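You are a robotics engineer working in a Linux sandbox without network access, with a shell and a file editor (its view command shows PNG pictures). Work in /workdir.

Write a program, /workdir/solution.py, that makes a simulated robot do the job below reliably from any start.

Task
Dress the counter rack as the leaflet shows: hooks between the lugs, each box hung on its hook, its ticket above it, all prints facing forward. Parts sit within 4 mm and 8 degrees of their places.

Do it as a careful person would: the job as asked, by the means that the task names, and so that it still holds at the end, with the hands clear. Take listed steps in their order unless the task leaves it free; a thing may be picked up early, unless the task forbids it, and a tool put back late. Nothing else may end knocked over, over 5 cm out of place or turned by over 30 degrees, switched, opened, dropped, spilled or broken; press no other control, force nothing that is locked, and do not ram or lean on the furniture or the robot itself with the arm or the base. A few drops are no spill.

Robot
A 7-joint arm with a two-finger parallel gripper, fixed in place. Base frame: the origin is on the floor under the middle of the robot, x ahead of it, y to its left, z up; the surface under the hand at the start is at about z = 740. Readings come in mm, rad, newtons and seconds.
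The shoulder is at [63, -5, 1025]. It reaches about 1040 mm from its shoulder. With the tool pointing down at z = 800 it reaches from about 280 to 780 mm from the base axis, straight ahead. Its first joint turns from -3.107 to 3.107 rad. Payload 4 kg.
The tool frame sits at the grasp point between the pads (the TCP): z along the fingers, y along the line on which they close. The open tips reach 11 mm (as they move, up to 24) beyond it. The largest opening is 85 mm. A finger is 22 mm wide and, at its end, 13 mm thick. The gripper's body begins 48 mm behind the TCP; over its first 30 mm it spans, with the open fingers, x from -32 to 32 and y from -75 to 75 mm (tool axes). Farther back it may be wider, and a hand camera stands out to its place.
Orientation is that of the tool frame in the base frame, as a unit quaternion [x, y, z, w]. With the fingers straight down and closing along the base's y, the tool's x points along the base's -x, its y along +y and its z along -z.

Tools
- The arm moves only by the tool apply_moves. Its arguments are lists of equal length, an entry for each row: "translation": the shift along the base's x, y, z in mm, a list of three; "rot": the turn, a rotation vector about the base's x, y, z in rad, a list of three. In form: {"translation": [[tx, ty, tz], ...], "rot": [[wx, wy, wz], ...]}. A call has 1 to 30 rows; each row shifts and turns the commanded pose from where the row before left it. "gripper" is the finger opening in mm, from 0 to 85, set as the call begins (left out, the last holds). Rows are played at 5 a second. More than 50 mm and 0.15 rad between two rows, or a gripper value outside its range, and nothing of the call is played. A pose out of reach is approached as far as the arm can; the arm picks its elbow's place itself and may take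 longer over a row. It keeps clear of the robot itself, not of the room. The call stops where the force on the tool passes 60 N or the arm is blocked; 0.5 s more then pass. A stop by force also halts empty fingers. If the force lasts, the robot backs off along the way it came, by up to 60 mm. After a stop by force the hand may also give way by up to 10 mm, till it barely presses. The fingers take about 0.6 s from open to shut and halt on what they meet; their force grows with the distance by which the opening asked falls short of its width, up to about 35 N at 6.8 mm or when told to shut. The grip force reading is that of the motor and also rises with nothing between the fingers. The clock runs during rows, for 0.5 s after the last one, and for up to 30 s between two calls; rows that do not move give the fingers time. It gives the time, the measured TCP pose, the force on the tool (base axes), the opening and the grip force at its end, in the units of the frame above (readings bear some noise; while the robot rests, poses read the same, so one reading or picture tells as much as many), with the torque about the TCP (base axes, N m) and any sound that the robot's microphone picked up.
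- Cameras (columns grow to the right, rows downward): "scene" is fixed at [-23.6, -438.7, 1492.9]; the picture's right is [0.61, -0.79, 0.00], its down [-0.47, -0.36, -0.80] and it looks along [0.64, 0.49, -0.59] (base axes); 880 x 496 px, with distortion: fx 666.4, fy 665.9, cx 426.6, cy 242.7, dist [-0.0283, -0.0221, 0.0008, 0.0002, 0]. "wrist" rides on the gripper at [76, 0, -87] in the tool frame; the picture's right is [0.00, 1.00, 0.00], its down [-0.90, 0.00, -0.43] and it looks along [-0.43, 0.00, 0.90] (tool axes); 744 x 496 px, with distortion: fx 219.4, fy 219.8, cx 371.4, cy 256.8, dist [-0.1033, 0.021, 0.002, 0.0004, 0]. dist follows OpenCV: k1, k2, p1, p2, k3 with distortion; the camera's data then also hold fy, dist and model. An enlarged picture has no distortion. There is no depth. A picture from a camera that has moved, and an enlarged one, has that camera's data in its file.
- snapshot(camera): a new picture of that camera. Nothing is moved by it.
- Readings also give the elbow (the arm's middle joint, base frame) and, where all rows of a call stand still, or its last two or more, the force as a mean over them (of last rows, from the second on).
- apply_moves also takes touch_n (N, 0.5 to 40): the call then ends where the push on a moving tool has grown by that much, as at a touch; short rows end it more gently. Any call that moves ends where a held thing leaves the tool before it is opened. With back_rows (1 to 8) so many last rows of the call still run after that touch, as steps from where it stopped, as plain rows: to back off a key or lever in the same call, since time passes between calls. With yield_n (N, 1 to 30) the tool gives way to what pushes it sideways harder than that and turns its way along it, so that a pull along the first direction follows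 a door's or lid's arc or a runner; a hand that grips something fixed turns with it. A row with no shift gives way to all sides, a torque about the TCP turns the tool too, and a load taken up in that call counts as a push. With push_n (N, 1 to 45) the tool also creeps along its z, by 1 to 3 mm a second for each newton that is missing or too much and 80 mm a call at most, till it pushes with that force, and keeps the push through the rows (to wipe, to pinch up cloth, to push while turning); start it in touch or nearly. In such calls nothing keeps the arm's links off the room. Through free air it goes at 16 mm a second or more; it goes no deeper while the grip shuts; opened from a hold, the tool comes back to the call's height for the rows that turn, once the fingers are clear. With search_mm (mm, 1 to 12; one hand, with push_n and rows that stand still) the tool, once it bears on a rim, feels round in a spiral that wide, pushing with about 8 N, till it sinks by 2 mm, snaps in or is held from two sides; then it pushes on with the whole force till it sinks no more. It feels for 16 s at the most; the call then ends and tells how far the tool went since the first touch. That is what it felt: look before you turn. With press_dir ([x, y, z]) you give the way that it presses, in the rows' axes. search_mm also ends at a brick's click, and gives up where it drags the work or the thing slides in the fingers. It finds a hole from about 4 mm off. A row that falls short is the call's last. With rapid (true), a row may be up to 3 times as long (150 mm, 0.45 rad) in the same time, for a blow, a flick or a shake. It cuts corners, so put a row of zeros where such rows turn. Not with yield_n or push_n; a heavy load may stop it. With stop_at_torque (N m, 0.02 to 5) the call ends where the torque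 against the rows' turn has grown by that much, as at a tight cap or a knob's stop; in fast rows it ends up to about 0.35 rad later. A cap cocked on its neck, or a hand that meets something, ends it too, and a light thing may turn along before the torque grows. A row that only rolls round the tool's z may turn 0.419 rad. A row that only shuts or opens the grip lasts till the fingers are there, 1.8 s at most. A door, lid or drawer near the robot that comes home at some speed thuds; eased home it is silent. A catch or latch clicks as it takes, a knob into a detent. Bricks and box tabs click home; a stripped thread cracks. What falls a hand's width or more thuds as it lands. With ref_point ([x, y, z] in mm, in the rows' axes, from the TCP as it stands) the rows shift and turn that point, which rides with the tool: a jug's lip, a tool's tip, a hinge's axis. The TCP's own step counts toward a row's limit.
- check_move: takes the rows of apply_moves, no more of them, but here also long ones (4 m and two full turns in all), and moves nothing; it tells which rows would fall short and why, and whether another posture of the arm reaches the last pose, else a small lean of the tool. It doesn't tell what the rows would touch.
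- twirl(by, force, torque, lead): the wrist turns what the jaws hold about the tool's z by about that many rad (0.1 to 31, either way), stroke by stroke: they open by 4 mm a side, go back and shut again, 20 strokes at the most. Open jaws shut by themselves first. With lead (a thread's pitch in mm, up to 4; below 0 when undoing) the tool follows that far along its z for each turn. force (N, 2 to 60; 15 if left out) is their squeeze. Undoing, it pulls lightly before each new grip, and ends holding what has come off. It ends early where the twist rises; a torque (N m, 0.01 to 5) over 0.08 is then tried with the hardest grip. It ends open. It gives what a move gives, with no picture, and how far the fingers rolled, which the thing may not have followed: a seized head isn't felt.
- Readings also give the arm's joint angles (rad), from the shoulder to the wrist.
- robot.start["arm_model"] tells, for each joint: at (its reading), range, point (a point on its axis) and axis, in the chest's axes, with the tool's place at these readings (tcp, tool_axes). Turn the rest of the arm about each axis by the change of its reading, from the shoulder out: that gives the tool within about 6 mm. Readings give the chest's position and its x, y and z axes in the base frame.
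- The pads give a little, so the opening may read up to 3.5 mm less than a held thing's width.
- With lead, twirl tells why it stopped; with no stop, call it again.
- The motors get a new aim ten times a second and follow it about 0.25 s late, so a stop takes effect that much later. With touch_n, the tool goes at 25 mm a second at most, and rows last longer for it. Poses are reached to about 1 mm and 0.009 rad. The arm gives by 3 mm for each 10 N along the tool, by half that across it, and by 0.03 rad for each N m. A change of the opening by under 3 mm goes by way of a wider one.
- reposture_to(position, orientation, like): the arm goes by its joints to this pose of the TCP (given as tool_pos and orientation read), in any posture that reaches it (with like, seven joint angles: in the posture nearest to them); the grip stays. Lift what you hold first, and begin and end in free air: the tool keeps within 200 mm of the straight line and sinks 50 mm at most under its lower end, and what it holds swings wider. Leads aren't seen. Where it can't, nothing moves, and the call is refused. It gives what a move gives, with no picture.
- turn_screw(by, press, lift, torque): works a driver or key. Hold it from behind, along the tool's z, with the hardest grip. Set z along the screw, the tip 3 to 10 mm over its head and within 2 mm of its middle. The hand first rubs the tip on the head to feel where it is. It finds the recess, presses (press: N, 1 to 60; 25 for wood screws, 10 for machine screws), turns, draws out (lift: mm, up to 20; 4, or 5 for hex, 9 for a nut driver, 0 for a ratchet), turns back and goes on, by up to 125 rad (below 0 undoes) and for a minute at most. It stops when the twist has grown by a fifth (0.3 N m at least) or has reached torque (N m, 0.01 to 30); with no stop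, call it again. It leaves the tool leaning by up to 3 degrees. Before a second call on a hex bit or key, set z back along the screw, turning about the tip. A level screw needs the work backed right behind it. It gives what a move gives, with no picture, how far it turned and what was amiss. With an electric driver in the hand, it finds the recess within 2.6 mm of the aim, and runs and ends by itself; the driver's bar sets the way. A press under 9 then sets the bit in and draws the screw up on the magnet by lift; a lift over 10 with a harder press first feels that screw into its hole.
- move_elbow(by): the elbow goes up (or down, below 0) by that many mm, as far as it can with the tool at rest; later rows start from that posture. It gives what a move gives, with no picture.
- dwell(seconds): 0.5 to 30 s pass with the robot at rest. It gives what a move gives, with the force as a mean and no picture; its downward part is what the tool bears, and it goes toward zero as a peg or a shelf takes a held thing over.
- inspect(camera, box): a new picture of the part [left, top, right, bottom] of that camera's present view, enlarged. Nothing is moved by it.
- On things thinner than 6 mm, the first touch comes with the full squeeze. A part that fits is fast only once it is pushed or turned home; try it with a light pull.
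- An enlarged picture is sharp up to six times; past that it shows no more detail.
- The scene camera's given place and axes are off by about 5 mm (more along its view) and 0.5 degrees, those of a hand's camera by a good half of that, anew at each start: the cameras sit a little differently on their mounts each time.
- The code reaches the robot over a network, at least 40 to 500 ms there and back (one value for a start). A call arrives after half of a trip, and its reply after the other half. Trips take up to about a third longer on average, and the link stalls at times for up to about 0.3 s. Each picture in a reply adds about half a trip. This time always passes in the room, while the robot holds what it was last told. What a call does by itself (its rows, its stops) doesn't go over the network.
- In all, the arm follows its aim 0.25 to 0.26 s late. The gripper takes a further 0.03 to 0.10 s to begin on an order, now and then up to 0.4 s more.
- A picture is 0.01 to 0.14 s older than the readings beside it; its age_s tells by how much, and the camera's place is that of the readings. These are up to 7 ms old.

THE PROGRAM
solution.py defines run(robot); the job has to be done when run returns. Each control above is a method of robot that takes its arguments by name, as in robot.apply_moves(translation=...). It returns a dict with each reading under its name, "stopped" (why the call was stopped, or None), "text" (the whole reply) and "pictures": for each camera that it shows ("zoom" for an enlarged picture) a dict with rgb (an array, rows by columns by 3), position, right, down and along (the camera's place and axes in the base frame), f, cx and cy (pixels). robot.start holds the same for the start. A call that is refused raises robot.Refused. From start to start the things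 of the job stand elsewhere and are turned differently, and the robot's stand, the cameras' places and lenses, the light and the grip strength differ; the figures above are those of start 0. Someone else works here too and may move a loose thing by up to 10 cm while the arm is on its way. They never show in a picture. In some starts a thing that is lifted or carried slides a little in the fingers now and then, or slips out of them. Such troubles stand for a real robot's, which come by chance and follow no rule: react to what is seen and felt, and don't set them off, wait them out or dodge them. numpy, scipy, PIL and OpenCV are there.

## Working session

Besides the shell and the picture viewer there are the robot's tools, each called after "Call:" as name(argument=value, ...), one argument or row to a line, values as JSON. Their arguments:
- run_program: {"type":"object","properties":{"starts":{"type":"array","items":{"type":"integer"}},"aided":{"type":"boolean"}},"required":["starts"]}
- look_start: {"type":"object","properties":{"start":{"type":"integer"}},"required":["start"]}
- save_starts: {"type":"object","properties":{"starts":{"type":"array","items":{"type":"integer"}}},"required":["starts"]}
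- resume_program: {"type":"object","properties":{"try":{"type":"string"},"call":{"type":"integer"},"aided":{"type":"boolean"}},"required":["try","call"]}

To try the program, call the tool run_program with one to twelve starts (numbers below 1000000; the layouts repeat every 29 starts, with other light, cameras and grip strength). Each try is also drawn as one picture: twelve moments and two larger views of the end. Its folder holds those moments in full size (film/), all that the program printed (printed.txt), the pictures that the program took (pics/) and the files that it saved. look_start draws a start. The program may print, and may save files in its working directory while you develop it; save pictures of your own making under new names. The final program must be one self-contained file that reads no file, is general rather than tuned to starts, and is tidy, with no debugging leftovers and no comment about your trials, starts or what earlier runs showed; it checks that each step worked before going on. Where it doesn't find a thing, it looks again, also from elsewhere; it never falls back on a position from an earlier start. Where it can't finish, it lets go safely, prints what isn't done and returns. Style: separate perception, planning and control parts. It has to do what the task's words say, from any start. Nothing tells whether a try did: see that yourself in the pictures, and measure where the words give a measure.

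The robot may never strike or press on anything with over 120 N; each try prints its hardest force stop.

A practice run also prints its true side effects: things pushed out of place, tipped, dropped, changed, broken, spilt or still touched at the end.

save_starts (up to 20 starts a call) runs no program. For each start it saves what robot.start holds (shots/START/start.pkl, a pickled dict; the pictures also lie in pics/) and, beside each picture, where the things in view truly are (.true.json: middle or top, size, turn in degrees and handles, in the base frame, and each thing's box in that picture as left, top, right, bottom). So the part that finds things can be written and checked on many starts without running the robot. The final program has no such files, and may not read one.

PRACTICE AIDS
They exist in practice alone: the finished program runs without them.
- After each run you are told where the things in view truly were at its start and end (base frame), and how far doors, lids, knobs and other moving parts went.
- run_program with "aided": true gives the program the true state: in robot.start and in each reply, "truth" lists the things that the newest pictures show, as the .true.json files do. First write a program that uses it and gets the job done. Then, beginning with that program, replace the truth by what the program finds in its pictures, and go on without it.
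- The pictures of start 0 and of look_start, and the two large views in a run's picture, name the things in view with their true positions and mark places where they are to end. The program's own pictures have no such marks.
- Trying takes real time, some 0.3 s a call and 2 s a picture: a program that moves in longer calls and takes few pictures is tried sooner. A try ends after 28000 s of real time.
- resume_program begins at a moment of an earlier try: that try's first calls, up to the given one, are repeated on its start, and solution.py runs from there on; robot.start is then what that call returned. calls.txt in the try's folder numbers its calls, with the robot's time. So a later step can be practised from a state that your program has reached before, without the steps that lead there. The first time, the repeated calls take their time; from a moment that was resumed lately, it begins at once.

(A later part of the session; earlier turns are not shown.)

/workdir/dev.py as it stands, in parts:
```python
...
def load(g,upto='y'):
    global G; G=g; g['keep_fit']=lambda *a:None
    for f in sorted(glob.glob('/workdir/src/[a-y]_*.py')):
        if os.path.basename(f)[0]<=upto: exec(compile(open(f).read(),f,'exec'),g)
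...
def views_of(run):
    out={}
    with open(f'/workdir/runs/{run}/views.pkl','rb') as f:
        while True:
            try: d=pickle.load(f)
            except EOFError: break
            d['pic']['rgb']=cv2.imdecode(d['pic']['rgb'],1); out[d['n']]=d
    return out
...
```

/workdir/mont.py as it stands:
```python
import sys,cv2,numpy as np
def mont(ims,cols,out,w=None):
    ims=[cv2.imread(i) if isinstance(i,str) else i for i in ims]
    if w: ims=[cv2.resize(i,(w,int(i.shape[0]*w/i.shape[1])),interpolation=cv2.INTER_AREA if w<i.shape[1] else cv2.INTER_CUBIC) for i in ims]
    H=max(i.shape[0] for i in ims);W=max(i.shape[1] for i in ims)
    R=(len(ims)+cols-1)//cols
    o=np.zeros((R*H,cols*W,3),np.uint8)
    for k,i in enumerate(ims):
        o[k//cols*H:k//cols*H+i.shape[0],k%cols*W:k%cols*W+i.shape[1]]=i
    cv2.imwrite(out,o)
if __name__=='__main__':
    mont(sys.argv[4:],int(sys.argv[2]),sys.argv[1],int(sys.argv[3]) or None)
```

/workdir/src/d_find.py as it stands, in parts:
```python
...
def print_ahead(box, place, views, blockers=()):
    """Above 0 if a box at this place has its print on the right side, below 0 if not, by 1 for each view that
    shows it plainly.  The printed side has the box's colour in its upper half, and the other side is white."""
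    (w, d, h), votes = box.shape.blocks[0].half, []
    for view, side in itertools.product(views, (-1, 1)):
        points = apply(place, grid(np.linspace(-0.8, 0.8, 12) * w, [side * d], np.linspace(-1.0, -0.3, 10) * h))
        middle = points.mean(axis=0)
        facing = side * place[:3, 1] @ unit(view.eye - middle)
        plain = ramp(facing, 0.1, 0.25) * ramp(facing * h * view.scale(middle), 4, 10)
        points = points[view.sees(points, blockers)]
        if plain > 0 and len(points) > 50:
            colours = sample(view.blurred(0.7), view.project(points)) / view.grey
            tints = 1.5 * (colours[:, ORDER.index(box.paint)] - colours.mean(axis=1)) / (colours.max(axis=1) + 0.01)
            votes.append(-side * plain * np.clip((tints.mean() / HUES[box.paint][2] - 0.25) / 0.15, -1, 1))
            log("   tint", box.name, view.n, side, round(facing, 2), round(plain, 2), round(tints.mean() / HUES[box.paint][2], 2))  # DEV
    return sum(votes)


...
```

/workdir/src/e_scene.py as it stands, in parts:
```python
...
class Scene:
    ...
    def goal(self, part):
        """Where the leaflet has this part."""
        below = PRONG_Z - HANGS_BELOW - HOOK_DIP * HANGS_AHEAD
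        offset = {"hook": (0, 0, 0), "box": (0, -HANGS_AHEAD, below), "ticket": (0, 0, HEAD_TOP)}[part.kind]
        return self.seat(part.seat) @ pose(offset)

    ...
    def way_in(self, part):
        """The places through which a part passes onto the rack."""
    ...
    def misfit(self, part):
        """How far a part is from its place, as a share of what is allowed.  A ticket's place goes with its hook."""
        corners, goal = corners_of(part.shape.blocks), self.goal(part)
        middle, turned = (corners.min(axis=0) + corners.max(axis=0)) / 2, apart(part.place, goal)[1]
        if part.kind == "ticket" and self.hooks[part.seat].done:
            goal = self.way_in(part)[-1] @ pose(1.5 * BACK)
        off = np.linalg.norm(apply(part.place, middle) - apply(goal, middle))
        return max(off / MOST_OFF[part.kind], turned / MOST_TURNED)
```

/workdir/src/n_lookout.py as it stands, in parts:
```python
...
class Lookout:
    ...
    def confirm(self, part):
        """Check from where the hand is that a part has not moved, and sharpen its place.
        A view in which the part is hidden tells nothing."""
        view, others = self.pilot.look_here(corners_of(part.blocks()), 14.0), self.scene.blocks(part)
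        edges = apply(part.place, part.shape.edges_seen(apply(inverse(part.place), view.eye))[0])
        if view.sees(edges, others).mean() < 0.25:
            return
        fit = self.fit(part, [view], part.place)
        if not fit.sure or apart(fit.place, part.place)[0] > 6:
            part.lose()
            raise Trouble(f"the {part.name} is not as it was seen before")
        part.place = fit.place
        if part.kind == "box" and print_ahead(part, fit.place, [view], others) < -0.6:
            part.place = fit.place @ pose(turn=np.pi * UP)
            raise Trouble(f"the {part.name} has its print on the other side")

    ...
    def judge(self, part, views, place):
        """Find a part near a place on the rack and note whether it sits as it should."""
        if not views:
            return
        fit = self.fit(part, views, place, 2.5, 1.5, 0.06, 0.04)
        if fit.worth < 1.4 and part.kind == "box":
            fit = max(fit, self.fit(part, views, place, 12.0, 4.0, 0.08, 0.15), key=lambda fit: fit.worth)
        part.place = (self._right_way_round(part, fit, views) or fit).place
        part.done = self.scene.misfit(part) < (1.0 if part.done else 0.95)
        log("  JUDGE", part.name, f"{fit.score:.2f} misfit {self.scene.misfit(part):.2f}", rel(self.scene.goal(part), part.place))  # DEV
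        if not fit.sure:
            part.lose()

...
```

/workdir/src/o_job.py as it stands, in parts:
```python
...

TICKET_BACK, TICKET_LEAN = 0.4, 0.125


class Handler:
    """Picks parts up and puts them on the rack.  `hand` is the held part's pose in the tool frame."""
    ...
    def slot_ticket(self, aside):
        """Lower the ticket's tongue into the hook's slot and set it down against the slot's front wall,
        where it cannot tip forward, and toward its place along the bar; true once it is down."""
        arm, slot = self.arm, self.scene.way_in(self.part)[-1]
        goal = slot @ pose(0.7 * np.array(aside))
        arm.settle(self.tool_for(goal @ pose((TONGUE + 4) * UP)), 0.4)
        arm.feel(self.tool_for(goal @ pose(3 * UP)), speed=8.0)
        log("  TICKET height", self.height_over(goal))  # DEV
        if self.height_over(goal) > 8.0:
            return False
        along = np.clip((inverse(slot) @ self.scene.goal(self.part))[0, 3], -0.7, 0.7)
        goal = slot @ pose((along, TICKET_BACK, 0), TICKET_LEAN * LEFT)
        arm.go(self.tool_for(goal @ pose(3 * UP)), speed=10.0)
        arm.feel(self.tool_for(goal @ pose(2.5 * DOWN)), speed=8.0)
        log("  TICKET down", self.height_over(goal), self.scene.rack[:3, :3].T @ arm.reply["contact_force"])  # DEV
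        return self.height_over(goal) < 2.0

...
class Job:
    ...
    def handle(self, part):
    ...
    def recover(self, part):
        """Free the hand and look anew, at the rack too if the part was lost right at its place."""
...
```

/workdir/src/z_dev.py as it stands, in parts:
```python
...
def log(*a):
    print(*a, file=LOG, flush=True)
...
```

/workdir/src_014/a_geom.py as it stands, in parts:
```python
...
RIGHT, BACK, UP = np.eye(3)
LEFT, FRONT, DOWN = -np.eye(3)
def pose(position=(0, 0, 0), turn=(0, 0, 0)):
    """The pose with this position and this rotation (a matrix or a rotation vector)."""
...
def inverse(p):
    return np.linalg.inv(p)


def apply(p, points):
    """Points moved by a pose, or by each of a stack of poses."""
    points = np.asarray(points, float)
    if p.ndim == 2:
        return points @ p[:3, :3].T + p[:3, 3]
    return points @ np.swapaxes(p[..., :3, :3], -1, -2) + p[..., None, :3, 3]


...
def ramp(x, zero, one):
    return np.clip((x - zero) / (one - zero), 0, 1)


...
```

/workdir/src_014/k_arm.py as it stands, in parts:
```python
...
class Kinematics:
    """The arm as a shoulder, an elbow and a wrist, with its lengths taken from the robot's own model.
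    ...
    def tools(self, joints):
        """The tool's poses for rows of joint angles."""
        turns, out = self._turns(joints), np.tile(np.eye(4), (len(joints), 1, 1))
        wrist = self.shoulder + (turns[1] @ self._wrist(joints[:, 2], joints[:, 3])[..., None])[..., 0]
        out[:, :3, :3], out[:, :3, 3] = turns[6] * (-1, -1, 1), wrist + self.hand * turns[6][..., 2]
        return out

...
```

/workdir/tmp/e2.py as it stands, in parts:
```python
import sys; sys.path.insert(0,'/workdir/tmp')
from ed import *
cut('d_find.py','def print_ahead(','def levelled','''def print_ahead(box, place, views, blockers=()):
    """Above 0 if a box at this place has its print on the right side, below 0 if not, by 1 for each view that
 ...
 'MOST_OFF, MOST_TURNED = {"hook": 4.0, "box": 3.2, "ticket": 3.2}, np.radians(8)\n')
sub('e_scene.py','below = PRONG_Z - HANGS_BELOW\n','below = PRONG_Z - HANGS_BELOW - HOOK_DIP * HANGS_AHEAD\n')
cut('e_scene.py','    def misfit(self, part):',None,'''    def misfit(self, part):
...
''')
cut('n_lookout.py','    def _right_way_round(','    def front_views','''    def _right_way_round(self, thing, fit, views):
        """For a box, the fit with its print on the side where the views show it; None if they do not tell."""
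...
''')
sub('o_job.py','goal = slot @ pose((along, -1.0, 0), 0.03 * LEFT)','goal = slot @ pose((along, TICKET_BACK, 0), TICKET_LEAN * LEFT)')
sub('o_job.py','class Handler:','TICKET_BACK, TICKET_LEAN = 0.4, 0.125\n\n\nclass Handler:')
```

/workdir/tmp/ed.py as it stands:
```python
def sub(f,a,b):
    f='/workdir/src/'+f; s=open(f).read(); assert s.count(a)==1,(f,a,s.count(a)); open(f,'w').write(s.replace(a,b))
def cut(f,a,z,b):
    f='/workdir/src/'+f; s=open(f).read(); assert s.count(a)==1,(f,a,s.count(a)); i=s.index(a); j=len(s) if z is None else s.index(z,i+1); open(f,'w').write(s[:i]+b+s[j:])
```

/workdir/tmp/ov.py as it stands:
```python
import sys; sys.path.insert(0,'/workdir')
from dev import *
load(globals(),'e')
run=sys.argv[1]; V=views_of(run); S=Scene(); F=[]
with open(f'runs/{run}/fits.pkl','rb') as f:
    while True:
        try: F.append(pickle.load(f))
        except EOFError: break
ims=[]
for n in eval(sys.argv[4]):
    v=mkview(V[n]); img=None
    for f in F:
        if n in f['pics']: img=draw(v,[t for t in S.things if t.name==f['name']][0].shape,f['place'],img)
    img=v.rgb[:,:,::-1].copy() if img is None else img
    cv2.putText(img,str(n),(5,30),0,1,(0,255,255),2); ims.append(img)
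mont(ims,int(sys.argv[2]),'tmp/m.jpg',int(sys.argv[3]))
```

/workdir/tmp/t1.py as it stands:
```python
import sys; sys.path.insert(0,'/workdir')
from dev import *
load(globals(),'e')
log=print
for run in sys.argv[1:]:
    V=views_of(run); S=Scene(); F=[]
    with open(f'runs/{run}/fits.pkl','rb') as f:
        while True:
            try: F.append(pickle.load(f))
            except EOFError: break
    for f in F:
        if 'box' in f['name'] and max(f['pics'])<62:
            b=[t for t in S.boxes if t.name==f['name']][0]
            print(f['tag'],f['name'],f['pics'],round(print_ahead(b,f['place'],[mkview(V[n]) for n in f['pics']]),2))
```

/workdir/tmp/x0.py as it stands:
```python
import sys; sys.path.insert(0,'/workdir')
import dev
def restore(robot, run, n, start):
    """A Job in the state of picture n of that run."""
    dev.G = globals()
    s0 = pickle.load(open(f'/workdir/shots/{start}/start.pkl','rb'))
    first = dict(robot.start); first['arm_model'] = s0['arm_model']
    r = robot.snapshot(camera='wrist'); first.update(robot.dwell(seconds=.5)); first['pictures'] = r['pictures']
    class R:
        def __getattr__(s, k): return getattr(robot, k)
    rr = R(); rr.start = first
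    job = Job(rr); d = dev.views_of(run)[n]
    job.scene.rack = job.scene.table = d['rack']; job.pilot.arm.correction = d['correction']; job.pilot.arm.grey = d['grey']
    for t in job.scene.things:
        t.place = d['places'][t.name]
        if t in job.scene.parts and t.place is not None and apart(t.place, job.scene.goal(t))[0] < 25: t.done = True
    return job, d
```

```bash
cd /workdir && python3 tmp/t1.py 020_start0 020_start5 2>&1 | sed 's/ box//; s/   tint/ t/' | tr '\n' '|' | sed 's/\(fit\|held\)\([^|]*\)|/\1\2\n/g' | cut -c1-220
```

```text
 t red 4 -1 0.33 1.0 0.74| t red 6 1 0.11 0.01 0.11|fit red [4, 5, 6] 1.01
 t green 5 -1 0.28 1.0 0.53| t green 7 1 0.22 0.81 -0.06| t green 8 1 0.46 1.0 -0.03|fit green [5, 6, 7, 8] 2.81
 t blue 4 -1 0.1 0.0 -0.04|fit blue [4, 5, 6, 7] -0.0
 t blue 9 1 0.3 1.0 0.75| t blue 10 1 0.29 1.0 0.64|fit blue [9, 10] -2.0
fit blue [30] 0
 t blue 31 1 0.2 0.69 0.63|fit blue [31] -0.69
 t blue 32 1 0.2 0.68 0.56|held blue [32] -0.68
 t blue 32 1 0.2 0.68 0.56|held blue [32] -0.68
 t blue 34 1 0.2 0.7 0.98|held blue [34] -0.7
fit blue [35] 0
 t blue 36 -1 0.42 1.0 0.03| t blue 37 -1 0.57 1.0 0.03|fit blue [36, 37] -2.0
 t blue 36 -1 0.42 1.0 0.03| t blue 37 -1 0.57 1.0 0.03|fit blue [36, 37] -2.0
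 t blue 36 1 0.42 1.0 0.03| t blue 37 1 0.57 1.0 0.03|fit blue [36, 37] 2.0
fit green [38] 0
 t green 39 1 0.18 0.52 -0.04|fit green [39] 0.52
 t green 40 1 0.2 0.67 -0.05|held green [40] 0.67
 t green 42 1 0.2 0.67 -0.04|held green [42] 0.67
fit green [43] 0
 t blue 44 -1 0.2 0.69 1.1|fit blue [44] 0.69
 t blue 45 -1 0.4 1.0 -0.07|fit blue [45] -1.0
 t blue 46 -1 0.42 1.0 0.05| t blue 47 -1 0.57 1.0 0.05|fit blue [46, 47] -2.0
 t blue 46 1 0.42 1.0 0.05| t blue 47 1 0.57 1.0 0.05|fit blue [46, 47] 2.0
 t red 50 1 0.11 0.02 0.12| t red 52 -1 0.33 1.0 0.71|fit red [50, 51, 52] 1.02
 t blue 50 1 0.5 1.0 0.05| t blue 51 1 0.5 1.0 0.06| t blue 52 1 0.44 1.0 0.06|fit blue [49, 50, 51, 52] 3.0
fit red [54] 0
 t red 55 1 0.21 0.73 0.08|fit red [55] 0.73
 t red 56 1 0.22 0.79 0.1|held red [56] 0.77
 t red 58 1 0.22 0.78 0.14|held red [58] 0.59
fit red [59] 0
 t blue 60 -1 0.17 0.48 1.25|fit blue [60] 0.48
 t blue 61 -1 0.41 1.0 -0.09|fit blue [61] -1.0
 t red 4 1 0.12 0.08 0.12| t red 5 -1 0.16 0.37 0.62| t red 6 -1 0.46 1.0 0.92|fit red [4, 5, 6] 1.44
 t green 4 1 0.6 1.0 -0.03| t green 5 1 0.38 1.0 -0.06| t green 7 -1 0.32 1.0 0.62|fit green [4, 5, 6, 7, 8] 3.0
 t blue 4 -1 0.26 1.0 0.71| t blue 5 -1 0.16 0.14 0.61|fit blue [4, 5, 6, 7] 1.14
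 t blue 9 -1 0.26 1.0 0.77| t blue 10 -1 0.41 1.0 0.91|fit blue [9, 10] 2.0
fit green [30] 0
 t green 31 1 0.17 0.46 -0.02|fit green [31] 0.46
 t green 32 1 0.18 0.52 -0.01|held green [32] 0.52
 t green 34 1 0.18 0.52 0.04|held green [34] 0.52
fit green [35] 0
fit blue [36] 0
 t blue 37 1 0.18 0.56 -0.03|fit blue [37] 0.56
 t blue 38 1 0.2 0.65 -0.03|held blue [38] 0.65
 t blue 40 1 0.2 0.65 -0.08|held blue [40] 0.65
fit blue [41] 0
fit red [42] 0
 t red 43 1 0.18 0.53 0.13|fit red [43] 0.44
 t red 44 1 0.19 0.63 0.13|held red [44] 0.5
 t red 46 1 0.2 0.63 0.13|held red [46] 0.51
fit red [47] 0
```

```bash
cd /workdir && cat > tmp/e3.py <<'EOF'
import sys; sys.path.insert(0,'/workdir/tmp')
from ed import *
sub('d_find.py','ramp(facing, 0.1, 0.25)','ramp(facing, 0.1, 0.22)')
sub('d_find.py','[2] - 0.25) / 0.15','[2] - 0.3) / 0.15')
sub('n_lookout.py','[view], others) < -0.6','[view], others) < -0.35')
EOF
python3 tmp/e3.py; cat > tmp/x3.py <<'EOF'
def run(robot):
    global TICKET_BACK, TICKET_LEAN
    job, d = restore(robot, '014_start2', 64, 2)
    arm, S, H, L = job.pilot.arm, job.scene, job.handler, job.lookout
    part = S.tickets[2]
    for TICKET_BACK, TICKET_LEAN in [(0.4, 0.125), (1.0, 0.125), (0.4, 0.16), (1.0, 0.17)] * 3:
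        log('TRY', TICKET_BACK, TICKET_LEAN)
        part.done = False
        try: job.handle(part)
        except Trouble as e: log('TROUBLE', e); job.recover(part)
EOF
python3 build.py tmp/x0.py tmp/x3.py
```

```text
1947 lines
```

Call:
resume_program(
  try="014_start2",
  call=360,
  aided=true,
)

```text
start 2: the program ran to its end; ended at 1738 s after 452 calls; force stops 0; side effects: none; picture: runs/021_start2/film.png
truly, at the start (base frame, mm): display hook middle [108.0, 490.0, 787.0], turned -23.0 degrees; crayon box middle [337.0, 268.0, 797.0], turned -23.0 degrees; hook ticket middle [541.0, 232.0, 770.0], turned -41.0 degrees; display hook middle [158.0, 469.0, 787.0], turned -23.0 degrees; chalk box middle [407.0, 279.0, 793.0], turned -64.0 degrees; hook ticket middle [563.0, 257.0, 770.0], turned -41.0 degrees; display hook middle [207.0, 448.0, 787.0], turned -23.0 degrees; paper clip box middle [360.0, 344.0, 784.0], turned -53.0 degrees; hook ticket middle [516.0, 203.0, 770.0], turned -41.0 degrees; hook holder middle [165.0, 487.0, 768.0], turned -23.0 degrees; number two tile middle [-33.0, 641.0, 776.0], turned -45.0 degrees; number one tile middle [-1.0, 711.0, 776.0], turned -45.0 degrees; counter rack middle [441.0, 434.0, 835.0], turned -45.0 degrees; number five tile middle [-70.0, 678.0, 776.0], turned -45.0 degrees
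truly, at the end (base frame, mm): display hook middle [497.0, 364.0, 915.0], turned -45.0 degrees; crayon box middle [369.0, 490.0, 849.0], turned -45.0 degrees; hook ticket middle [541.0, 232.0, 770.0], turned -41.0 degrees; display hook middle [434.0, 428.0, 915.0], turned -45.0 degrees; chalk box middle [433.0, 427.0, 853.0], turned -44.0 degrees; hook ticket middle [563.0, 257.0, 770.0], turned -41.0 degrees; display hook middle [370.0, 491.0, 915.0], turned -45.0 degrees; paper clip box middle [507.0, 374.0, 863.0], turned -46.0 degrees; hook ticket middle [518.0, 384.0, 954.0], turned -45.0 degrees; counter rack middle [441.0, 434.0, 835.0], turned -45.0 degrees; ticket holder middle [540.0, 231.0, 749.0], turned -41.0 degrees
A view is left out: reposture_to was refused: it found no way there; nothing moved
A view is left out: reposture_to was refused: it found no way there; nothing moved
A view is left out: reposture_to was refused: it found no way there; nothing moved
A view is left out: reposture_to was refused: it found no way there; nothing moved
```

```bash
cd /workdir && grep -v "^      " runs/021_start2/log.txt | grep -E "TRY|JUDGE|TROUBLE|TICKET|REFUSED|fit blue ticket|fit right" | awk '/^TRY/{n=0} {print}' | cut -c1-150 | grep -B1 -A0 -E "TRY|JUDGE|TROUBLE|TICKET down|REFUSED" | grep -v "^--" | head -90
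```

```text
TRY 0.4 0.125
  TICKET height 3.4121746585768946
  TICKET down -0.1764251050399679 [-0.98  1.98  2.2 ]
    fit blue ticket pics [6] score 0.75 sup 0.93 moved [-0.3 -0.4 -0.4] [ 0.3 -0.2  0.2] TRUE err [-0.7  3.1 -1. ] tilt 4/7
  JUDGE blue ticket 0.75 misfit 0.46 [-0.2 -1.2 -0.5] [-3.6 -0.5  0.1]
TRY 1.0 0.125
    fit blue ticket pics [8] score 0.67 sup 0.44 moved [-0.4 -1.3 -0.3] [ 1.8 -2.   0.6] TRUE err [-0.8  1.5 -1.1] tilt 3/7
TROUBLE the blue ticket is not as it was seen before
    fit blue ticket pics [9, 10] score 0.81 sup 0.85 moved [ 0.2 -3.4 -1.7] [ 4.7 -0.6 -0.3] TRUE err [-0.4 -0.7 -2.2] tilt 5/7
  JUDGE blue ticket 0.81 misfit 1.19 [ 0.2 -3.4 -1.7] [ 4.7 -0.6 -0.3]
  REFUSED [ 1.23 -0.01 -0.27  1.99  0.38  0.85 -0.92] [ 1.79  0.25  0.    1.69  0.45  1.   -1.21] 1.0
  REFUSED [ 1.58  0.16 -0.12  1.79  0.44  0.95 -1.13] [ 1.79  0.25  0.    1.69  0.45  1.   -1.21] 0.3333333333333333
  REFUSED [ 1.58  0.16 -0.12  1.79  0.44  0.95 -1.13] [ 1.65  0.19 -0.08  1.76  0.45  0.97 -1.16] 0.1111111111111111
  REFUSED [ 1.58  0.16 -0.12  1.79  0.44  0.95 -1.13] [ 1.6   0.17 -0.11  1.78  0.44  0.95 -1.14] 0.037037037037037035
TRY 0.4 0.16
  TICKET height 3.1157159438105495
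  TICKET down 0.9681850884446987 [-0.13  5.23 -1.3 ]
    fit blue ticket pics [21] score 0.79 sup 0.93 moved [-4.  -0.3  0.8] [ 0.3 -1.4  0. ] TRUE err [-3.4  4.2  1.2] tilt 6/7
  JUDGE blue ticket 0.79 misfit 1.61 [-4.1 -0.3  1.7] [-5.5 -1.2  0.1]
TRY 1.0 0.17
    fit blue ticket pics [23] score 0.54 sup 0.45 moved [ 1.9 -1.  -0. ] [-0.3 -1.1  0.6] TRUE err [-2.2  2.9  1.3] tilt 6/7
TROUBLE the blue ticket is not as it was seen before
    fit blue ticket pics [24, 25] score 0.80 sup 0.85 moved [-0.9 -3.  -1.7] [ 4.6 -0.4 -0.2] TRUE err [-0.  -0.4 -2.3] tilt 5/7
  JUDGE blue ticket 0.80 misfit 1.22 [-0.9 -3.  -1.7] [ 4.6 -0.4 -0.2]
  REFUSED [ 1.35 -0.01 -0.15  2.    0.39  0.85 -0.93] [ 1.79  0.25  0.    1.69  0.45  1.   -1.21] 1.0
  REFUSED [ 1.55  0.12 -0.1   1.84  0.42  0.93 -1.07] [ 1.79  0.25  0.    1.69  0.45  1.   -1.21] 0.3333333333333333
  REFUSED [ 1.57  0.15 -0.12  1.8   0.44  0.94 -1.11] [ 1.67  0.18 -0.05  1.76  0.44  0.96 -1.14] 0.1111111111111111
  REFUSED [ 1.58  0.16 -0.12  1.8   0.44  0.94 -1.12] [ 1.62  0.17 -0.08  1.78  0.44  0.95 -1.13] 0.037037037037037035
TRY 0.4 0.125
  TICKET height 3.889076673417115
  TICKET down -0.05856681457142798 [0.93 3.46 3.9 ]
    fit blue ticket pics [36] score 0.75 sup 0.96 moved [-0.6 -0.2 -0.4] [ 0.2 -0.4 -0.2] TRUE err [-1.5  3.3 -0.9] tilt 4/7
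  JUDGE blue ticket 0.75 misfit 0.47 [-1.1 -0.8 -0.4] [-3.7 -0.8  0.1]
TRY 1.0 0.125
  TICKET height 1.472792689382036
  TICKET down 0.2927148177672976 [0.5  0.35 0.9 ]
    fit blue ticket pics [42] score 0.74 sup 0.59 moved [-0.5 -2.2 -2.8] [ 6.  -1.7  0.4] TRUE err [ 0.   0.5 -2.8] tilt 2/7
  JUDGE blue ticket 0.74 misfit 0.99 [-0.8 -2.6 -2.3] [ 1.7 -1.8  0.5]
TRY 0.4 0.16
  TICKET height 3.197081462533415
  TICKET down 0.8212138419210362 [-0.06  2.19  0.  ]
    fit blue ticket pics [48] score 0.61 sup 0.52 moved [-0.2 -0.  -0.2] [-0.   0.6  0.1] TRUE err [0.1 4.5 0.1] tilt 6/7
  JUDGE blue ticket 0.61 misfit 0.74 [0.2 0.1 0.6] [-5.8  0.6 -0. ]
    fit blue ticket pics [49, 50] score 0.80 sup 0.83 moved [-0.8 -2.7 -3.1] [10.3 -0.5 -0.1] TRUE err [-0.7 -0.4 -2.5] tilt 5/7
  JUDGE blue ticket 0.80 misfit 1.19 [-0.4 -2.8 -2. ] [ 4.5 -0.5 -0.2]
TRY 1.0 0.17
  TICKET height 2.6453487673095317
  TICKET down 1.7049623654902888 [-0.14  0.85  1.1 ]
    fit blue ticket pics [56] score 0.76 sup 0.93 moved [ 0.4 -0.5  0. ] [ 0.3  0.1 -0. ] TRUE err [0.6 4.2 1.2] tilt 6/7
  JUDGE blue ticket 0.76 misfit 0.75 [ 0.7 -0.1  1.8] [-6.   0.4  0.2]
TRY 0.4 0.125
    fit blue ticket pics [58] score 0.54 sup 0.46 moved [-1.1 -1.2  0. ] [ 0.2  0.8 -0.3] TRUE err [-0.8  3.   1.5] tilt 6/7
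TROUBLE the blue ticket is not as it was seen before
    fit blue ticket pics [59, 60] score 0.80 sup 0.85 moved [-0.3 -2.5 -1.9] [ 4.6 -0.6 -0.3] TRUE err [-0.5 -0.2 -2.4] tilt 5/7
  JUDGE blue ticket 0.80 misfit 1.09 [-0.3 -2.5 -1.9] [ 4.6 -0.6 -0.3]
  REFUSED [ 1.32 -0.01 -0.17  1.99  0.38  0.85 -0.91] [ 1.79  0.25  0.    1.69  0.45  1.   -1.21] 1.0
  REFUSED [ 1.38  0.08 -0.23  1.89  0.42  0.9  -1.03] [ 1.64  0.16 -0.06  1.79  0.43  0.95 -1.11] 0.3333333333333333
  REFUSED [ 1.51  0.14 -0.17  1.81  0.44  0.94 -1.11] [ 1.64  0.16 -0.06  1.79  0.43  0.95 -1.11] 0.1111111111111111
  REFUSED [ 1.53  0.16 -0.17  1.79  0.45  0.95 -1.13] [ 1.64  0.16 -0.06  1.79  0.43  0.95 -1.11] 0.037037037037037035
TRY 1.0 0.125
  TICKET height 4.593011968425682
  TICKET down 0.2688718024952408 [0.5  3.75 0.5 ]
    fit blue ticket pics [71] score 0.76 sup 0.93 moved [ 0.2 -0.4 -0.4] [ 0.2  0.1 -0.2] TRUE err [ 0.6  3.4 -0.5] tilt 4/7
  JUDGE blue ticket 0.76 misfit 0.46 [-0.6 -0.6  0. ] [-3.6 -0.3  0.1]
TRY 0.4 0.16
    fit blue ticket pics [73] score 0.65 sup 0.43 moved [-0.9 -1.4 -0.3] [ 0.6 -2.4  0.7] TRUE err [-0.5  1.8 -0.7] tilt 4/7
TROUBLE the blue ticket is not as it was seen before
    fit blue ticket pics [74, 75] score 0.79 sup 0.83 moved [-0.9 -2.9 -2. ] [ 4.5 -0.6 -0.4] TRUE err [ 0.2 -0.6 -2.5] tilt 5/7
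  JUDGE blue ticket 0.79 misfit 1.14 [-0.9 -2.9 -2. ] [ 4.5 -0.6 -0.4]
  REFUSED [ 1.23 -0.01 -0.27  1.99  0.38  0.85 -0.92] [ 1.79  0.25  0.    1.69  0.45  1.   -1.21] 1.0
  REFUSED [ 1.56  0.17 -0.15  1.79  0.45  0.95 -1.13] [ 1.79  0.25  0.    1.69  0.45  1.   -1.21] 0.3333333333333333
  REFUSED [ 1.56  0.17 -0.15  1.79  0.45  0.95 -1.13] [ 1.62  0.19 -0.11  1.76  0.45  0.97 -1.15] 0.1111111111111111
  REFUSED [ 1.56  0.17 -0.15  1.78  0.45  0.96 -1.14] [ 1.6   0.18 -0.12  1.77  0.45  0.96 -1.14] 0.037037037037037035
TRY 1.0 0.17
  TICKET height 3.5496877244797815
  TICKET down 0.8265668837139266 [-0.42  2.69  0.6 ]
    fit blue ticket pics [86] score 0.76 sup 0.89 moved [ 0.  -0.4  0. ] [0.2 0.  0. ] TRUE err [-0.1  4.4  0.4] tilt 6/7
  JUDGE blue ticket 0.76 misfit 0.73 [ 0.2 -0.1  1. ] [-5.8 -0.4  0. ]
```

```bash
cd /workdir && python3 tmp/ov.py 021_start2 3 520 "[5,6,7,8,9,10]"; python3 - <<'EOF'
import pickle,numpy as np
for s in range(0,32):
    d=pickle.load(open(f'/workdir/shots/{s}/start.pkl','rb')); print(s,np.round(d['pictures']['scene']['position']),end='; ')
EOF
grep -E "^      (move|grip)" runs/021_start2/log.txt | sed -n 8,22p | cut -c1-170
```

```text
0 [ -24. -439. 1493.]; 1 [-153.  600. 1631.]; 2 [ 382. -373. 1427.]; 3 [-285.  651. 1669.]; 4 [-591.   75. 1569.]; 5 [ 112.  912. 1864.]; 6 [-250.  592. 1550.]; 7 [ 106. -187. 1705.]; 8 [-214. -381. 1598.]; 9 [-634.  620. 1856.]; 10 [-436.  336. 1426.]; 11 [ 151.  547. 1713.]; 12 [ 999.  394. 1412.]; 13 [ 376. -372. 1495.]; 14 [ 239.  812. 1654.]; 15 [-344.  579. 1702.]; 16 [ 180. -223. 1727.]; 17 [  10. -389. 1422.]; 18 [-375.  596. 1455.]; 19 [-425.  334. 1501.]; 20 [ 514. -264. 1668.]; 21 [ 518.  968. 1421.]; 22 [  63.  983. 1440.]; 23 [ 382.  927. 1455.]; 24 [ 286. -343. 1621.]; 25 [  -4. -979. 1614.];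 26 [-345.  327. 1598.]; 27 [-174. -553. 1430.]; 28 [-211.  466. 1633.]; 29 [-189. 1018. 1634.]; 30 [-275.  611. 1502.]; 31 [ 317. -296. 1547.];       move t=860.2 at [ 89.1  -9.4 268.2] miss [-0.1 -0.7  0.9] 0.002 F [ 0.  -0.2 -0.4] gap 53.9  
      move t=866.1 at [ 89.5  -9.4 252.7] miss [-1.2 -0.3 -0.7] 0.002 F [ 0.3  0.  -0.1] gap 53.9  
      move t=870.1 at [ 90.1  -7.8 247.2] miss [ 0.8 -0.3 -0.5] 0.006 F [ 0.1 -0.7 -0.2] gap 53.9  
      move t=871.4 at [ 89.4  -7.8 247.9] miss [0.3 0.2 0.2] 0.006 F [-0.3  0.  -0.3] gap 53.9  
      move t=872.6 at [ 89.3  -7.7 247.9] miss [0.3 0.3 0.2] 0.006 F [ 0.1 -0.7 -0.6] gap 53.9  
      move t=873.8 at [ 89.2  -8.7 247.4] miss [-0.5 -0.3 -0.3] 0.007 F [-0.5  0.2 -0.1] gap 53.9  
      move t=876.7 at [ 89.1  -7.  233.2] miss [-0.   0.5  0.4] 0.006 F [ 0.7 -0.8 -0.4] gap 53.9 {'touch_n': 4.0} 
      move t=878.2 at [ 88.9  -2.9 233. ] miss [-0.5  0.9 -0.2] 0.006 F [ 1.3  1.  -0.1] gap 53.9  
      move t=880.0 at [ 89.9  -2.8 230. ] miss [0.6 0.5 2.3] 0.005 F [0.7 2.1 2.2] gap 53.9 {'touch_n': 4.0} 
      grip t=882.1 at [ 90.3  -3.6 228.4] miss [0. 0. 0.] 0.000 F [ 0.3  0.6 -0.1] gap 70.6 70.0 
      move t=884.2 at [ 90.9 -27.  293.7] miss [ 0.1 -1.4 -1. ] 0.000 F [-0.9  0.8 -0.1] gap 70.6  
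      grip t=891.1 at [ 89.1 -25.6 296.3] miss [0. 0. 0.] 0.000 F [-0.5  0.4  0.3] gap 70.6 70.0 
      move t=895.4 at [ 89.4 -18.3 278.3] miss [-0.   0.9  0.7] 0.008 F [ 0.2 -0.3  0. ] gap 70.6  
      move t=898.6 at [ 91.7  -3.  229.2] miss [ 0.8 -1.1 -1.1] 0.004 F [-0.2 -0.1 -0.2] gap 70.6 {'touch_n': 4.0} 
      move t=903.6 at [ 92.1 -26.3 295.9] miss [ 0.1 -1.5  0.3] 0.000 F [-0.1  0.1  0. ] gap 70.6  
```

View /workdir/tmp/m.jpg

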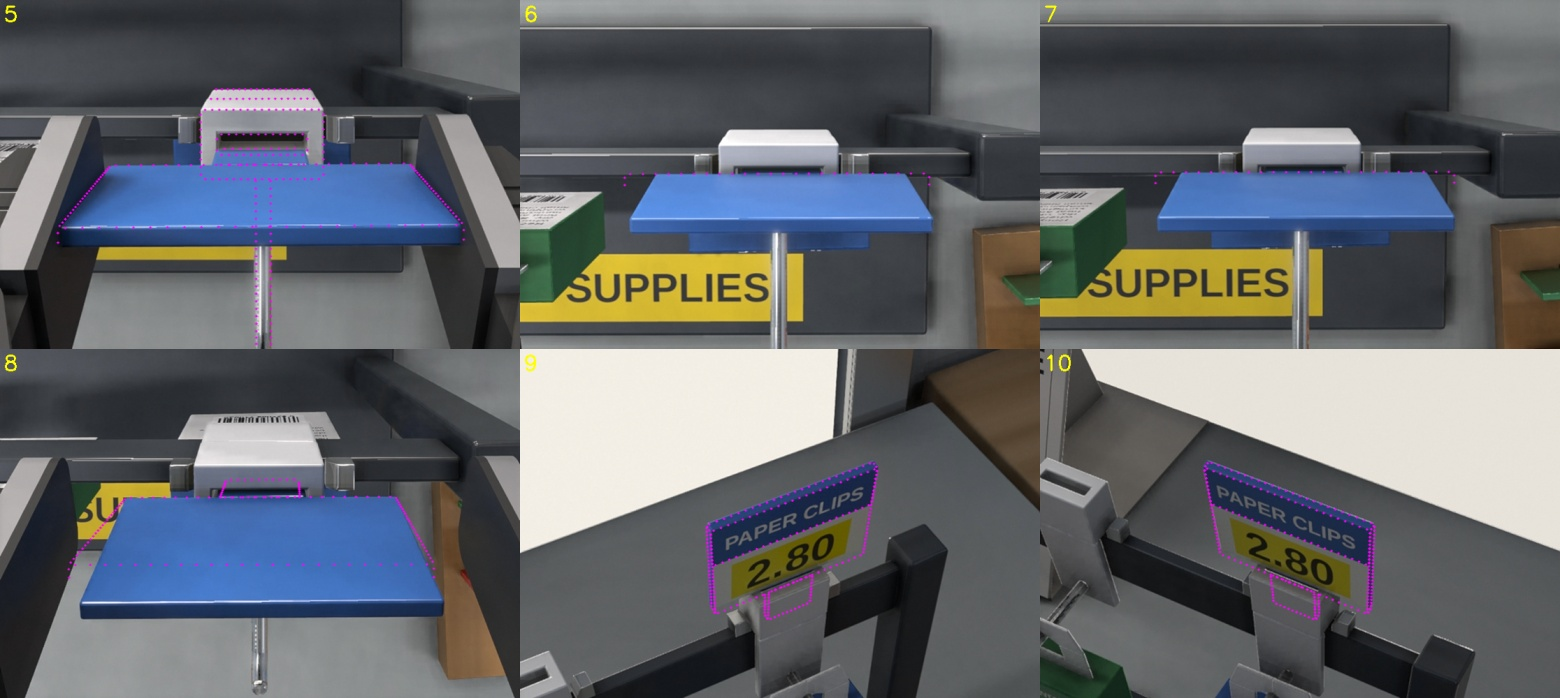

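```bash
cd /workdir && cat > tmp/e4.py <<'EOF'
import sys; sys.path.insert(0,'/workdir/tmp')
from ed import *
sub('o_job.py','goal = slot @ pose((along, TICKET_BACK, 0), TICKET_LEAN * LEFT)','goal = slot @ pose((along, -1.0, 0), 0.03 * LEFT)')
sub('o_job.py','TICKET_BACK, TICKET_LEAN = 0.4, 0.125\n\n\n','')
sub('e_scene.py','goal = self.way_in(part)[-1] @ pose(1.5 * BACK)','goal = self.way_in(part)[-1]')
sub('n_lookout.py','''        part.place = (self._right''','''        if fit.worth < 1.8 and part.kind == "ticket":
            tipped = self.scene.goal(part) @ pose(2.5 * FRONT, 0.12 * RIGHT)
            fit = max(fit, self.fit(part, views, tipped, 1.5, 1.0, 0.04, 0.03), key=lambda fit: fit.worth + fit.score)
        part.place = (self._right''')
EOF
python3 tmp/e4.py; cat > tmp/t2.py <<'EOF'
import sys; sys.path.insert(0,'/workdir')
from dev import *
load(globals(),'k')
s0=pickle.load(open('shots/2/start.pkl','rb')); K=Kinematics(s0)
V=views_of('021_start2'); rack=V[5]['rack']
for q in ([1.58,.16,-.12,1.79,.44,.95,-1.13],[1.6,.17,-.11,1.78,.44,.95,-1.14],[1.79,.25,0,1.69,.45,1,-1.21]):
    t=K.tools(np.array([q]))[0]; print(t[:3,3],apply(inverse(rack),t[:3,3]),t[:3,2])
print(K.shoulder)
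ims=[cv2.imread('shots/2/pics/000_scene.png'),cv2.imread('shots/2/pics/000_wrist.png')]+[V[n]['pic']['rgb'][:,:,::-1].copy() for n in (11,12,13,14)]
mont(ims,3,'tmp/m.jpg',620)
EOF
python3 tmp/t2.py; grep -n -B3 -A3 REFUSED runs/021_start2/log.txt | sed -n 1,30p | cut -c1-200
```

```text
[ 109.57  450.68 1044.19] [-246.29 -244.14  304.17] [ 0.29  0.31 -0.91]
[ 104.49  455.38 1043.49] [-253.21 -244.38  303.48] [ 0.29  0.31 -0.9 ]
[  67.7   481.92 1039.9 ] [-298.02 -251.48  299.88] [ 0.31  0.3  -0.9 ]
[  60.1    0.1 1024.7]
70-      picture 13 f=476 real 127
71-      swing t=969.2 at [-149.4 -251.9  301. ] miss [ 0.5  0.3 -0.4] 0.004 F [ 0.3  0.8 -0.7] gap 85.1 [ 1.23 -0.01 -0.27  1.99  0.38  0.85 -0.92] off 0.27 
72-      picture 14 f=474 real 132
73:  REFUSED [ 1.23 -0.01 -0.27  1.99  0.38  0.85 -0.92] [ 1.79  0.25  0.    1.69  0.45  1.   -1.21] 1.0
74-      swing t=973.5 at [-196.9 -245.1  303.1] miss [-0.5  0.2  0. ] 0.004 F [0.9 0.5 0.3] gap 85.1 [ 1.29  0.08 -0.32  1.89  0.43  0.9  -1.04] off 0.14 
75-      swing t=975.5 at [-246.6 -245.2  302.5] miss [-0.2 -0.5 -0.2] 0.005 F [-0.3  0.2 -0.3] gap 85.1 [ 1.58  0.16 -0.12  1.79  0.44  0.95 -1.13] off 0.04 
76:  REFUSED [ 1.58  0.16 -0.12  1.79  0.44  0.95 -1.13] [ 1.79  0.25  0.    1.69  0.45  1.   -1.21] 0.3333333333333333
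77:  REFUSED [ 1.58  0.16 -0.12  1.79  0.44  0.95 -1.13] [ 1.65  0.19 -0.08  1.76  0.45  0.97 -1.16] 0.1111111111111111
78:  REFUSED [ 1.58  0.16 -0.12  1.79  0.44  0.95 -1.13] [ 1.6   0.17 -0.11  1.78  0.44  0.95 -1.14] 0.037037037037037035
79-  RACK again 0.96 0.97 [-0.4 -0.4 -0.1] [-0.  -0.  -0.1] TRUE err fit [-1.  -0.5 -0.1] kept [-0.6 -0.1  0. ]
80-    fit hook holder pics [13, 14] score 0.89 sup 0.95 moved [-0.6  1.  -0.2] [ 0.3 -0.1  0.3] TRUE err [-0.4 -0.7  0. ] tilt 0/0
81-    fit ticket holder pics [11, 12, 13] score 0.91 sup 0.98 moved [-0.2 -0.2 -0.1] [-0.1  0.1 -0.2] TRUE err [-0.4  0.3 -0.1] tilt 0/0
--
154-      picture 28 f=476 real 258
155-      swing t=1131.8 at [-149.5 -252.6  301. ] miss [-0.2 -0.1 -0.4] 0.004 F [-0.4 -0.2  0.5] gap 85.4 [ 1.35 -0.01 -0.15  2.    0.39  0.85 -0.94] off 0.15 
156-      picture 29 f=476 real 263
157:  REFUSED [ 1.35 -0.01 -0.15  2.    0.39  0.85 -0.93] [ 1.79  0.25  0.    1.69  0.45  1.   -1.21] 1.0
158-      swing t=1136.2 at [-221.8 -244.1  303. ] miss [-0.2  0.5 -0.5] 0.005 F [ 0.   0.3 -1.9] gap 85.4 [ 1.55  0.12 -0.1   1.84  0.42  0.93 -1.07] off 0.03 
159:  REFUSED [ 1.55  0.12 -0.1   1.84  0.42  0.93 -1.07] [ 1.79  0.25  0.    1.69  0.45  1.   -1.21] 0.3333333333333333
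160-      swing t=1138.1 at [-240.9 -244.6  302.6] miss [-0.6 -0.1 -0.4] 0.005 F [-1.1  0.8 -0.4] gap 85.4 [ 1.57  0.15 -0.12  1.8   0.44  0.94 -1.11] off 0.04 
161:  REFUSED [ 1.57  0.15 -0.12  1.8   0.44  0.94 -1.11] [ 1.67  0.18 -0.05  1.76  0.44  0.96 -1.14] 0.1111111111111111
162-      swing t=1139.8 at [-245.2 -244.8  302.1] miss [-0.2 -0.2 -0.3] 0.003 F [-0.4  0.6  0.2] gap 85.4 [ 1.58  0.16 -0.12  1.8   0.44  0.94 -1.12] off 0.02 
163:  REFUSED [ 1.58  0.16 -0.12  1.8   0.44  0.94 -1.12] [ 1.62  0.17 -0.08  1.78  0.44  0.95 -1.13] 0.037037037037037035
164-  RACK again 0.96 0.97 [-0.3 -0.  -0. ] [-0. -0. -0.] TRUE err fit [-0.9 -0.2 -0. ] kept [-0.6 -0.2  0. ]
165-    fit hook holder pics [28, 29] score 0.89 sup 0.92 moved [ 0.1  0.2 -0. ] [ 0. -0.  0.] TRUE err [-0.4 -0.5  0. ] tilt 0/0
166-    fit ticket holder pics [26, 27, 28] score 0.92 sup 0.98 moved [ 0.1  0.3 -0.1] [0.1 0.  0. ] TRUE err [-0.3  0.5 -0.2] tilt 0/0
--
362-      picture 63 f=476 real 625
363-      swing t=1485.6 at [-150.3 -252.   300.9] miss [-0.3  0.6 -0.5] 0.008 F [-0.3 -0.5  0.3] gap 85.3 [ 1.32 -0.01 -0.18  1.99  0.38  0.85 -0.91] off 0.18 
364-      picture 64 f=474 real 630
```

View /workdir/tmp/m.jpg

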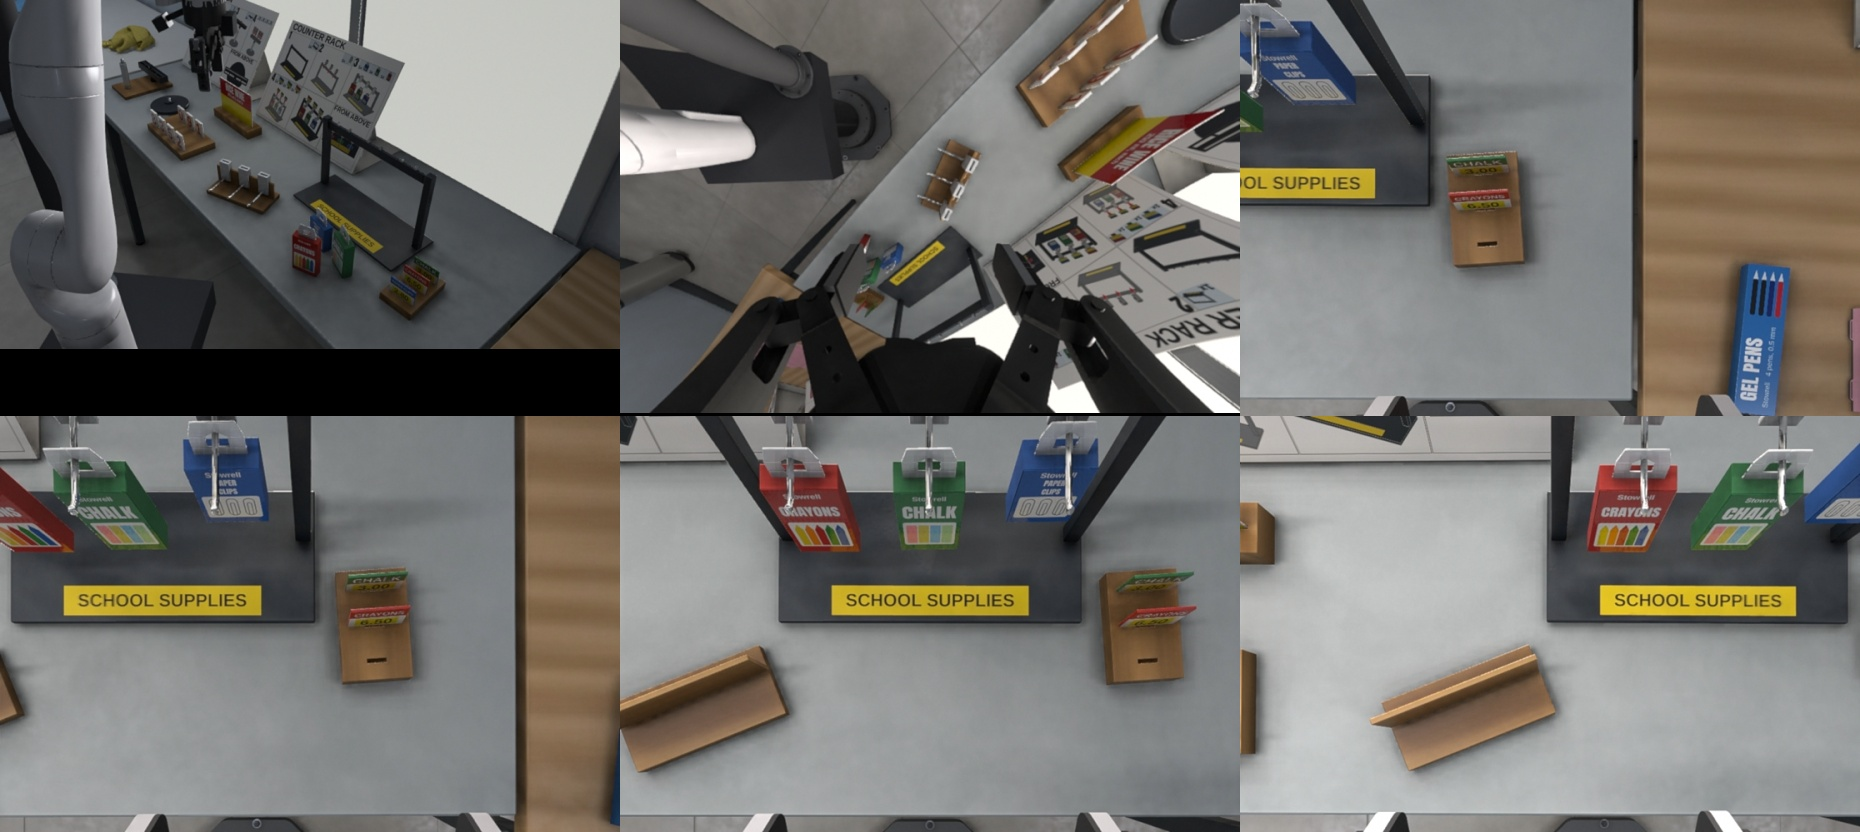

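```bash
cd /workdir && python3 - <<'EOF'
import cv2
from mont import mont
ims=[cv2.imread(f'shots/{s}/pics/000_scene.png') for s in (4,9,10,25,12,21)]+[cv2.imread(f'shots/{s}/pics/000_wrist.png') for s in (0,4,13)]
mont(ims,3,'tmp/m.jpg',620)
EOF
grep -c REFUSED runs/020*/log.txt; grep -E "swing" runs/014_start2/log.txt | cut -c1-200 | head -14
```

```text
runs/020_start0/log.txt:0
runs/020_start5/log.txt:0
      swing t=11.1 at [-155.6 -133.   304.7] miss [ 0.1  0.2 -0.2] 0.006 F [-0.4  0.1  1.1] gap 85.2 [ 1.29  0.47  0.02  1.25  0.12  1.45 -0.02] off 0.02 
      swing t=17.4 at [-80.1 -57.9 281. ] miss [ 0.4  0.2 -0.3] 0.003 F [-0.6  0.3  0.4] gap 85.2 [ 1.16  0.61  0.01  1.12  0.24  1.47 -1.8 ] off 0.01 
      swing t=25.7 at [   0.  -125.6  281.3] miss [ 0.4  0.4 -0.1] 0.006 F [-0.1 -0.1 -0.1] gap 85.2 [ 0.9   0.22 -0.01  1.72  0.04  0.96 -0.13] off 0.01 
      swing t=34.3 at [ 80.1 -58.5 281.2] miss [ 0.   0.1 -0.2] 0.006 F [ 0.5 -0.2 -0.9] gap 85.2 [ 0.56  0.54 -0.01  1.24 -0.26  1.38  1.66] off 0.01 
      swing t=42.8 at [ 280.5 -252.8  302. ] miss [-0.  -0.6  0.6] 0.003 F [-0.1  0.5 -0.3] gap 85.2 [-0.04  0.08  0.04  1.89 -0.44  0.91  1.09] off 0.04 
      swing t=47.4 at [ 150.1 -252.1  301.5] miss [0.2 0.3 0.1] 0.003 F [1.1 0.3 0.8] gap 85.2 [ 0.26 -0.12 -0.03  2.09 -0.3   0.79  0.68] off 0.03 
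      swing t=53.4 at [  -0.  -252.4  301.3] miss [-0.2  0.3 -0.1] 0.006 F [-0.1 -0.4  0. ] gap 85.2 [ 0.89 -0.18 -0.05  2.14  0.09  0.74 -0.21] off 0.06 
      swing t=59.0 at [-149.2 -253.   301.2] miss [-0.1 -0.6 -0.2] 0.004 F [ 1.4 -0.2 -1. ] gap 85.2 [ 1.28 -0.01 -0.23  1.99  0.39  0.85 -0.93] off 0.23 
      swing t=71.3 at [ -55.  -301.9  333.3] miss [ 0.3 -0.5 -0.4] 0.004 F [-0.1 -0.4 -0.3] gap 85.2 [ 1.2  -0.28 -0.15  2.12  0.34  0.94 -0.8 ] off 0.06 
      swing t=73.1 at [  19.1 -367.3  335.5] miss [ 0.1 -0.9 -0.2] 0.003 F [ 0.   0.  -0.6] gap 85.2 [ 1.28 -0.55  0.02  2.24  0.35  1.06 -0.75] off 0.04 
      swing t=79.6 at [  48.2 -377.3  284.1] miss [-0.1 -0.4  0.1] 0.005 F [-0.4 -0.6  0.3] gap 85.2 [ 0.77 -0.28  0.02  2.16  0.02  1.13  0.27] off 0.01 
      swing t=83.8 at [  81.5 -352.4  257. ] miss [ 0.2 -0.1 -0.1] 0.003 F [0.  0.7 0.1] gap 85.2 [ 0.36 -0.01  0.13  2.1  -0.32  1.2   1.31] off 0.13 
      swing t=87.9 at [ 180.8 -314.3  248.5] miss [ 0.3 -0.3 -0.3] 0.006 F [ 0.1 -0.1  0.6] gap 85.2 [-0.27  0.26  0.02  2.02 -0.66  1.28  2.34] off 0.02 
      swing t=99.2 at [  85.6 -371.   198.8] miss [0.1 0.2 0. ] 0.007 F [ 0.3  0.1 -0.1] gap 85.2 [ 0.35  0.25 -0.01  2.05 -0.17  1.22  0.82] off 0.02 
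```

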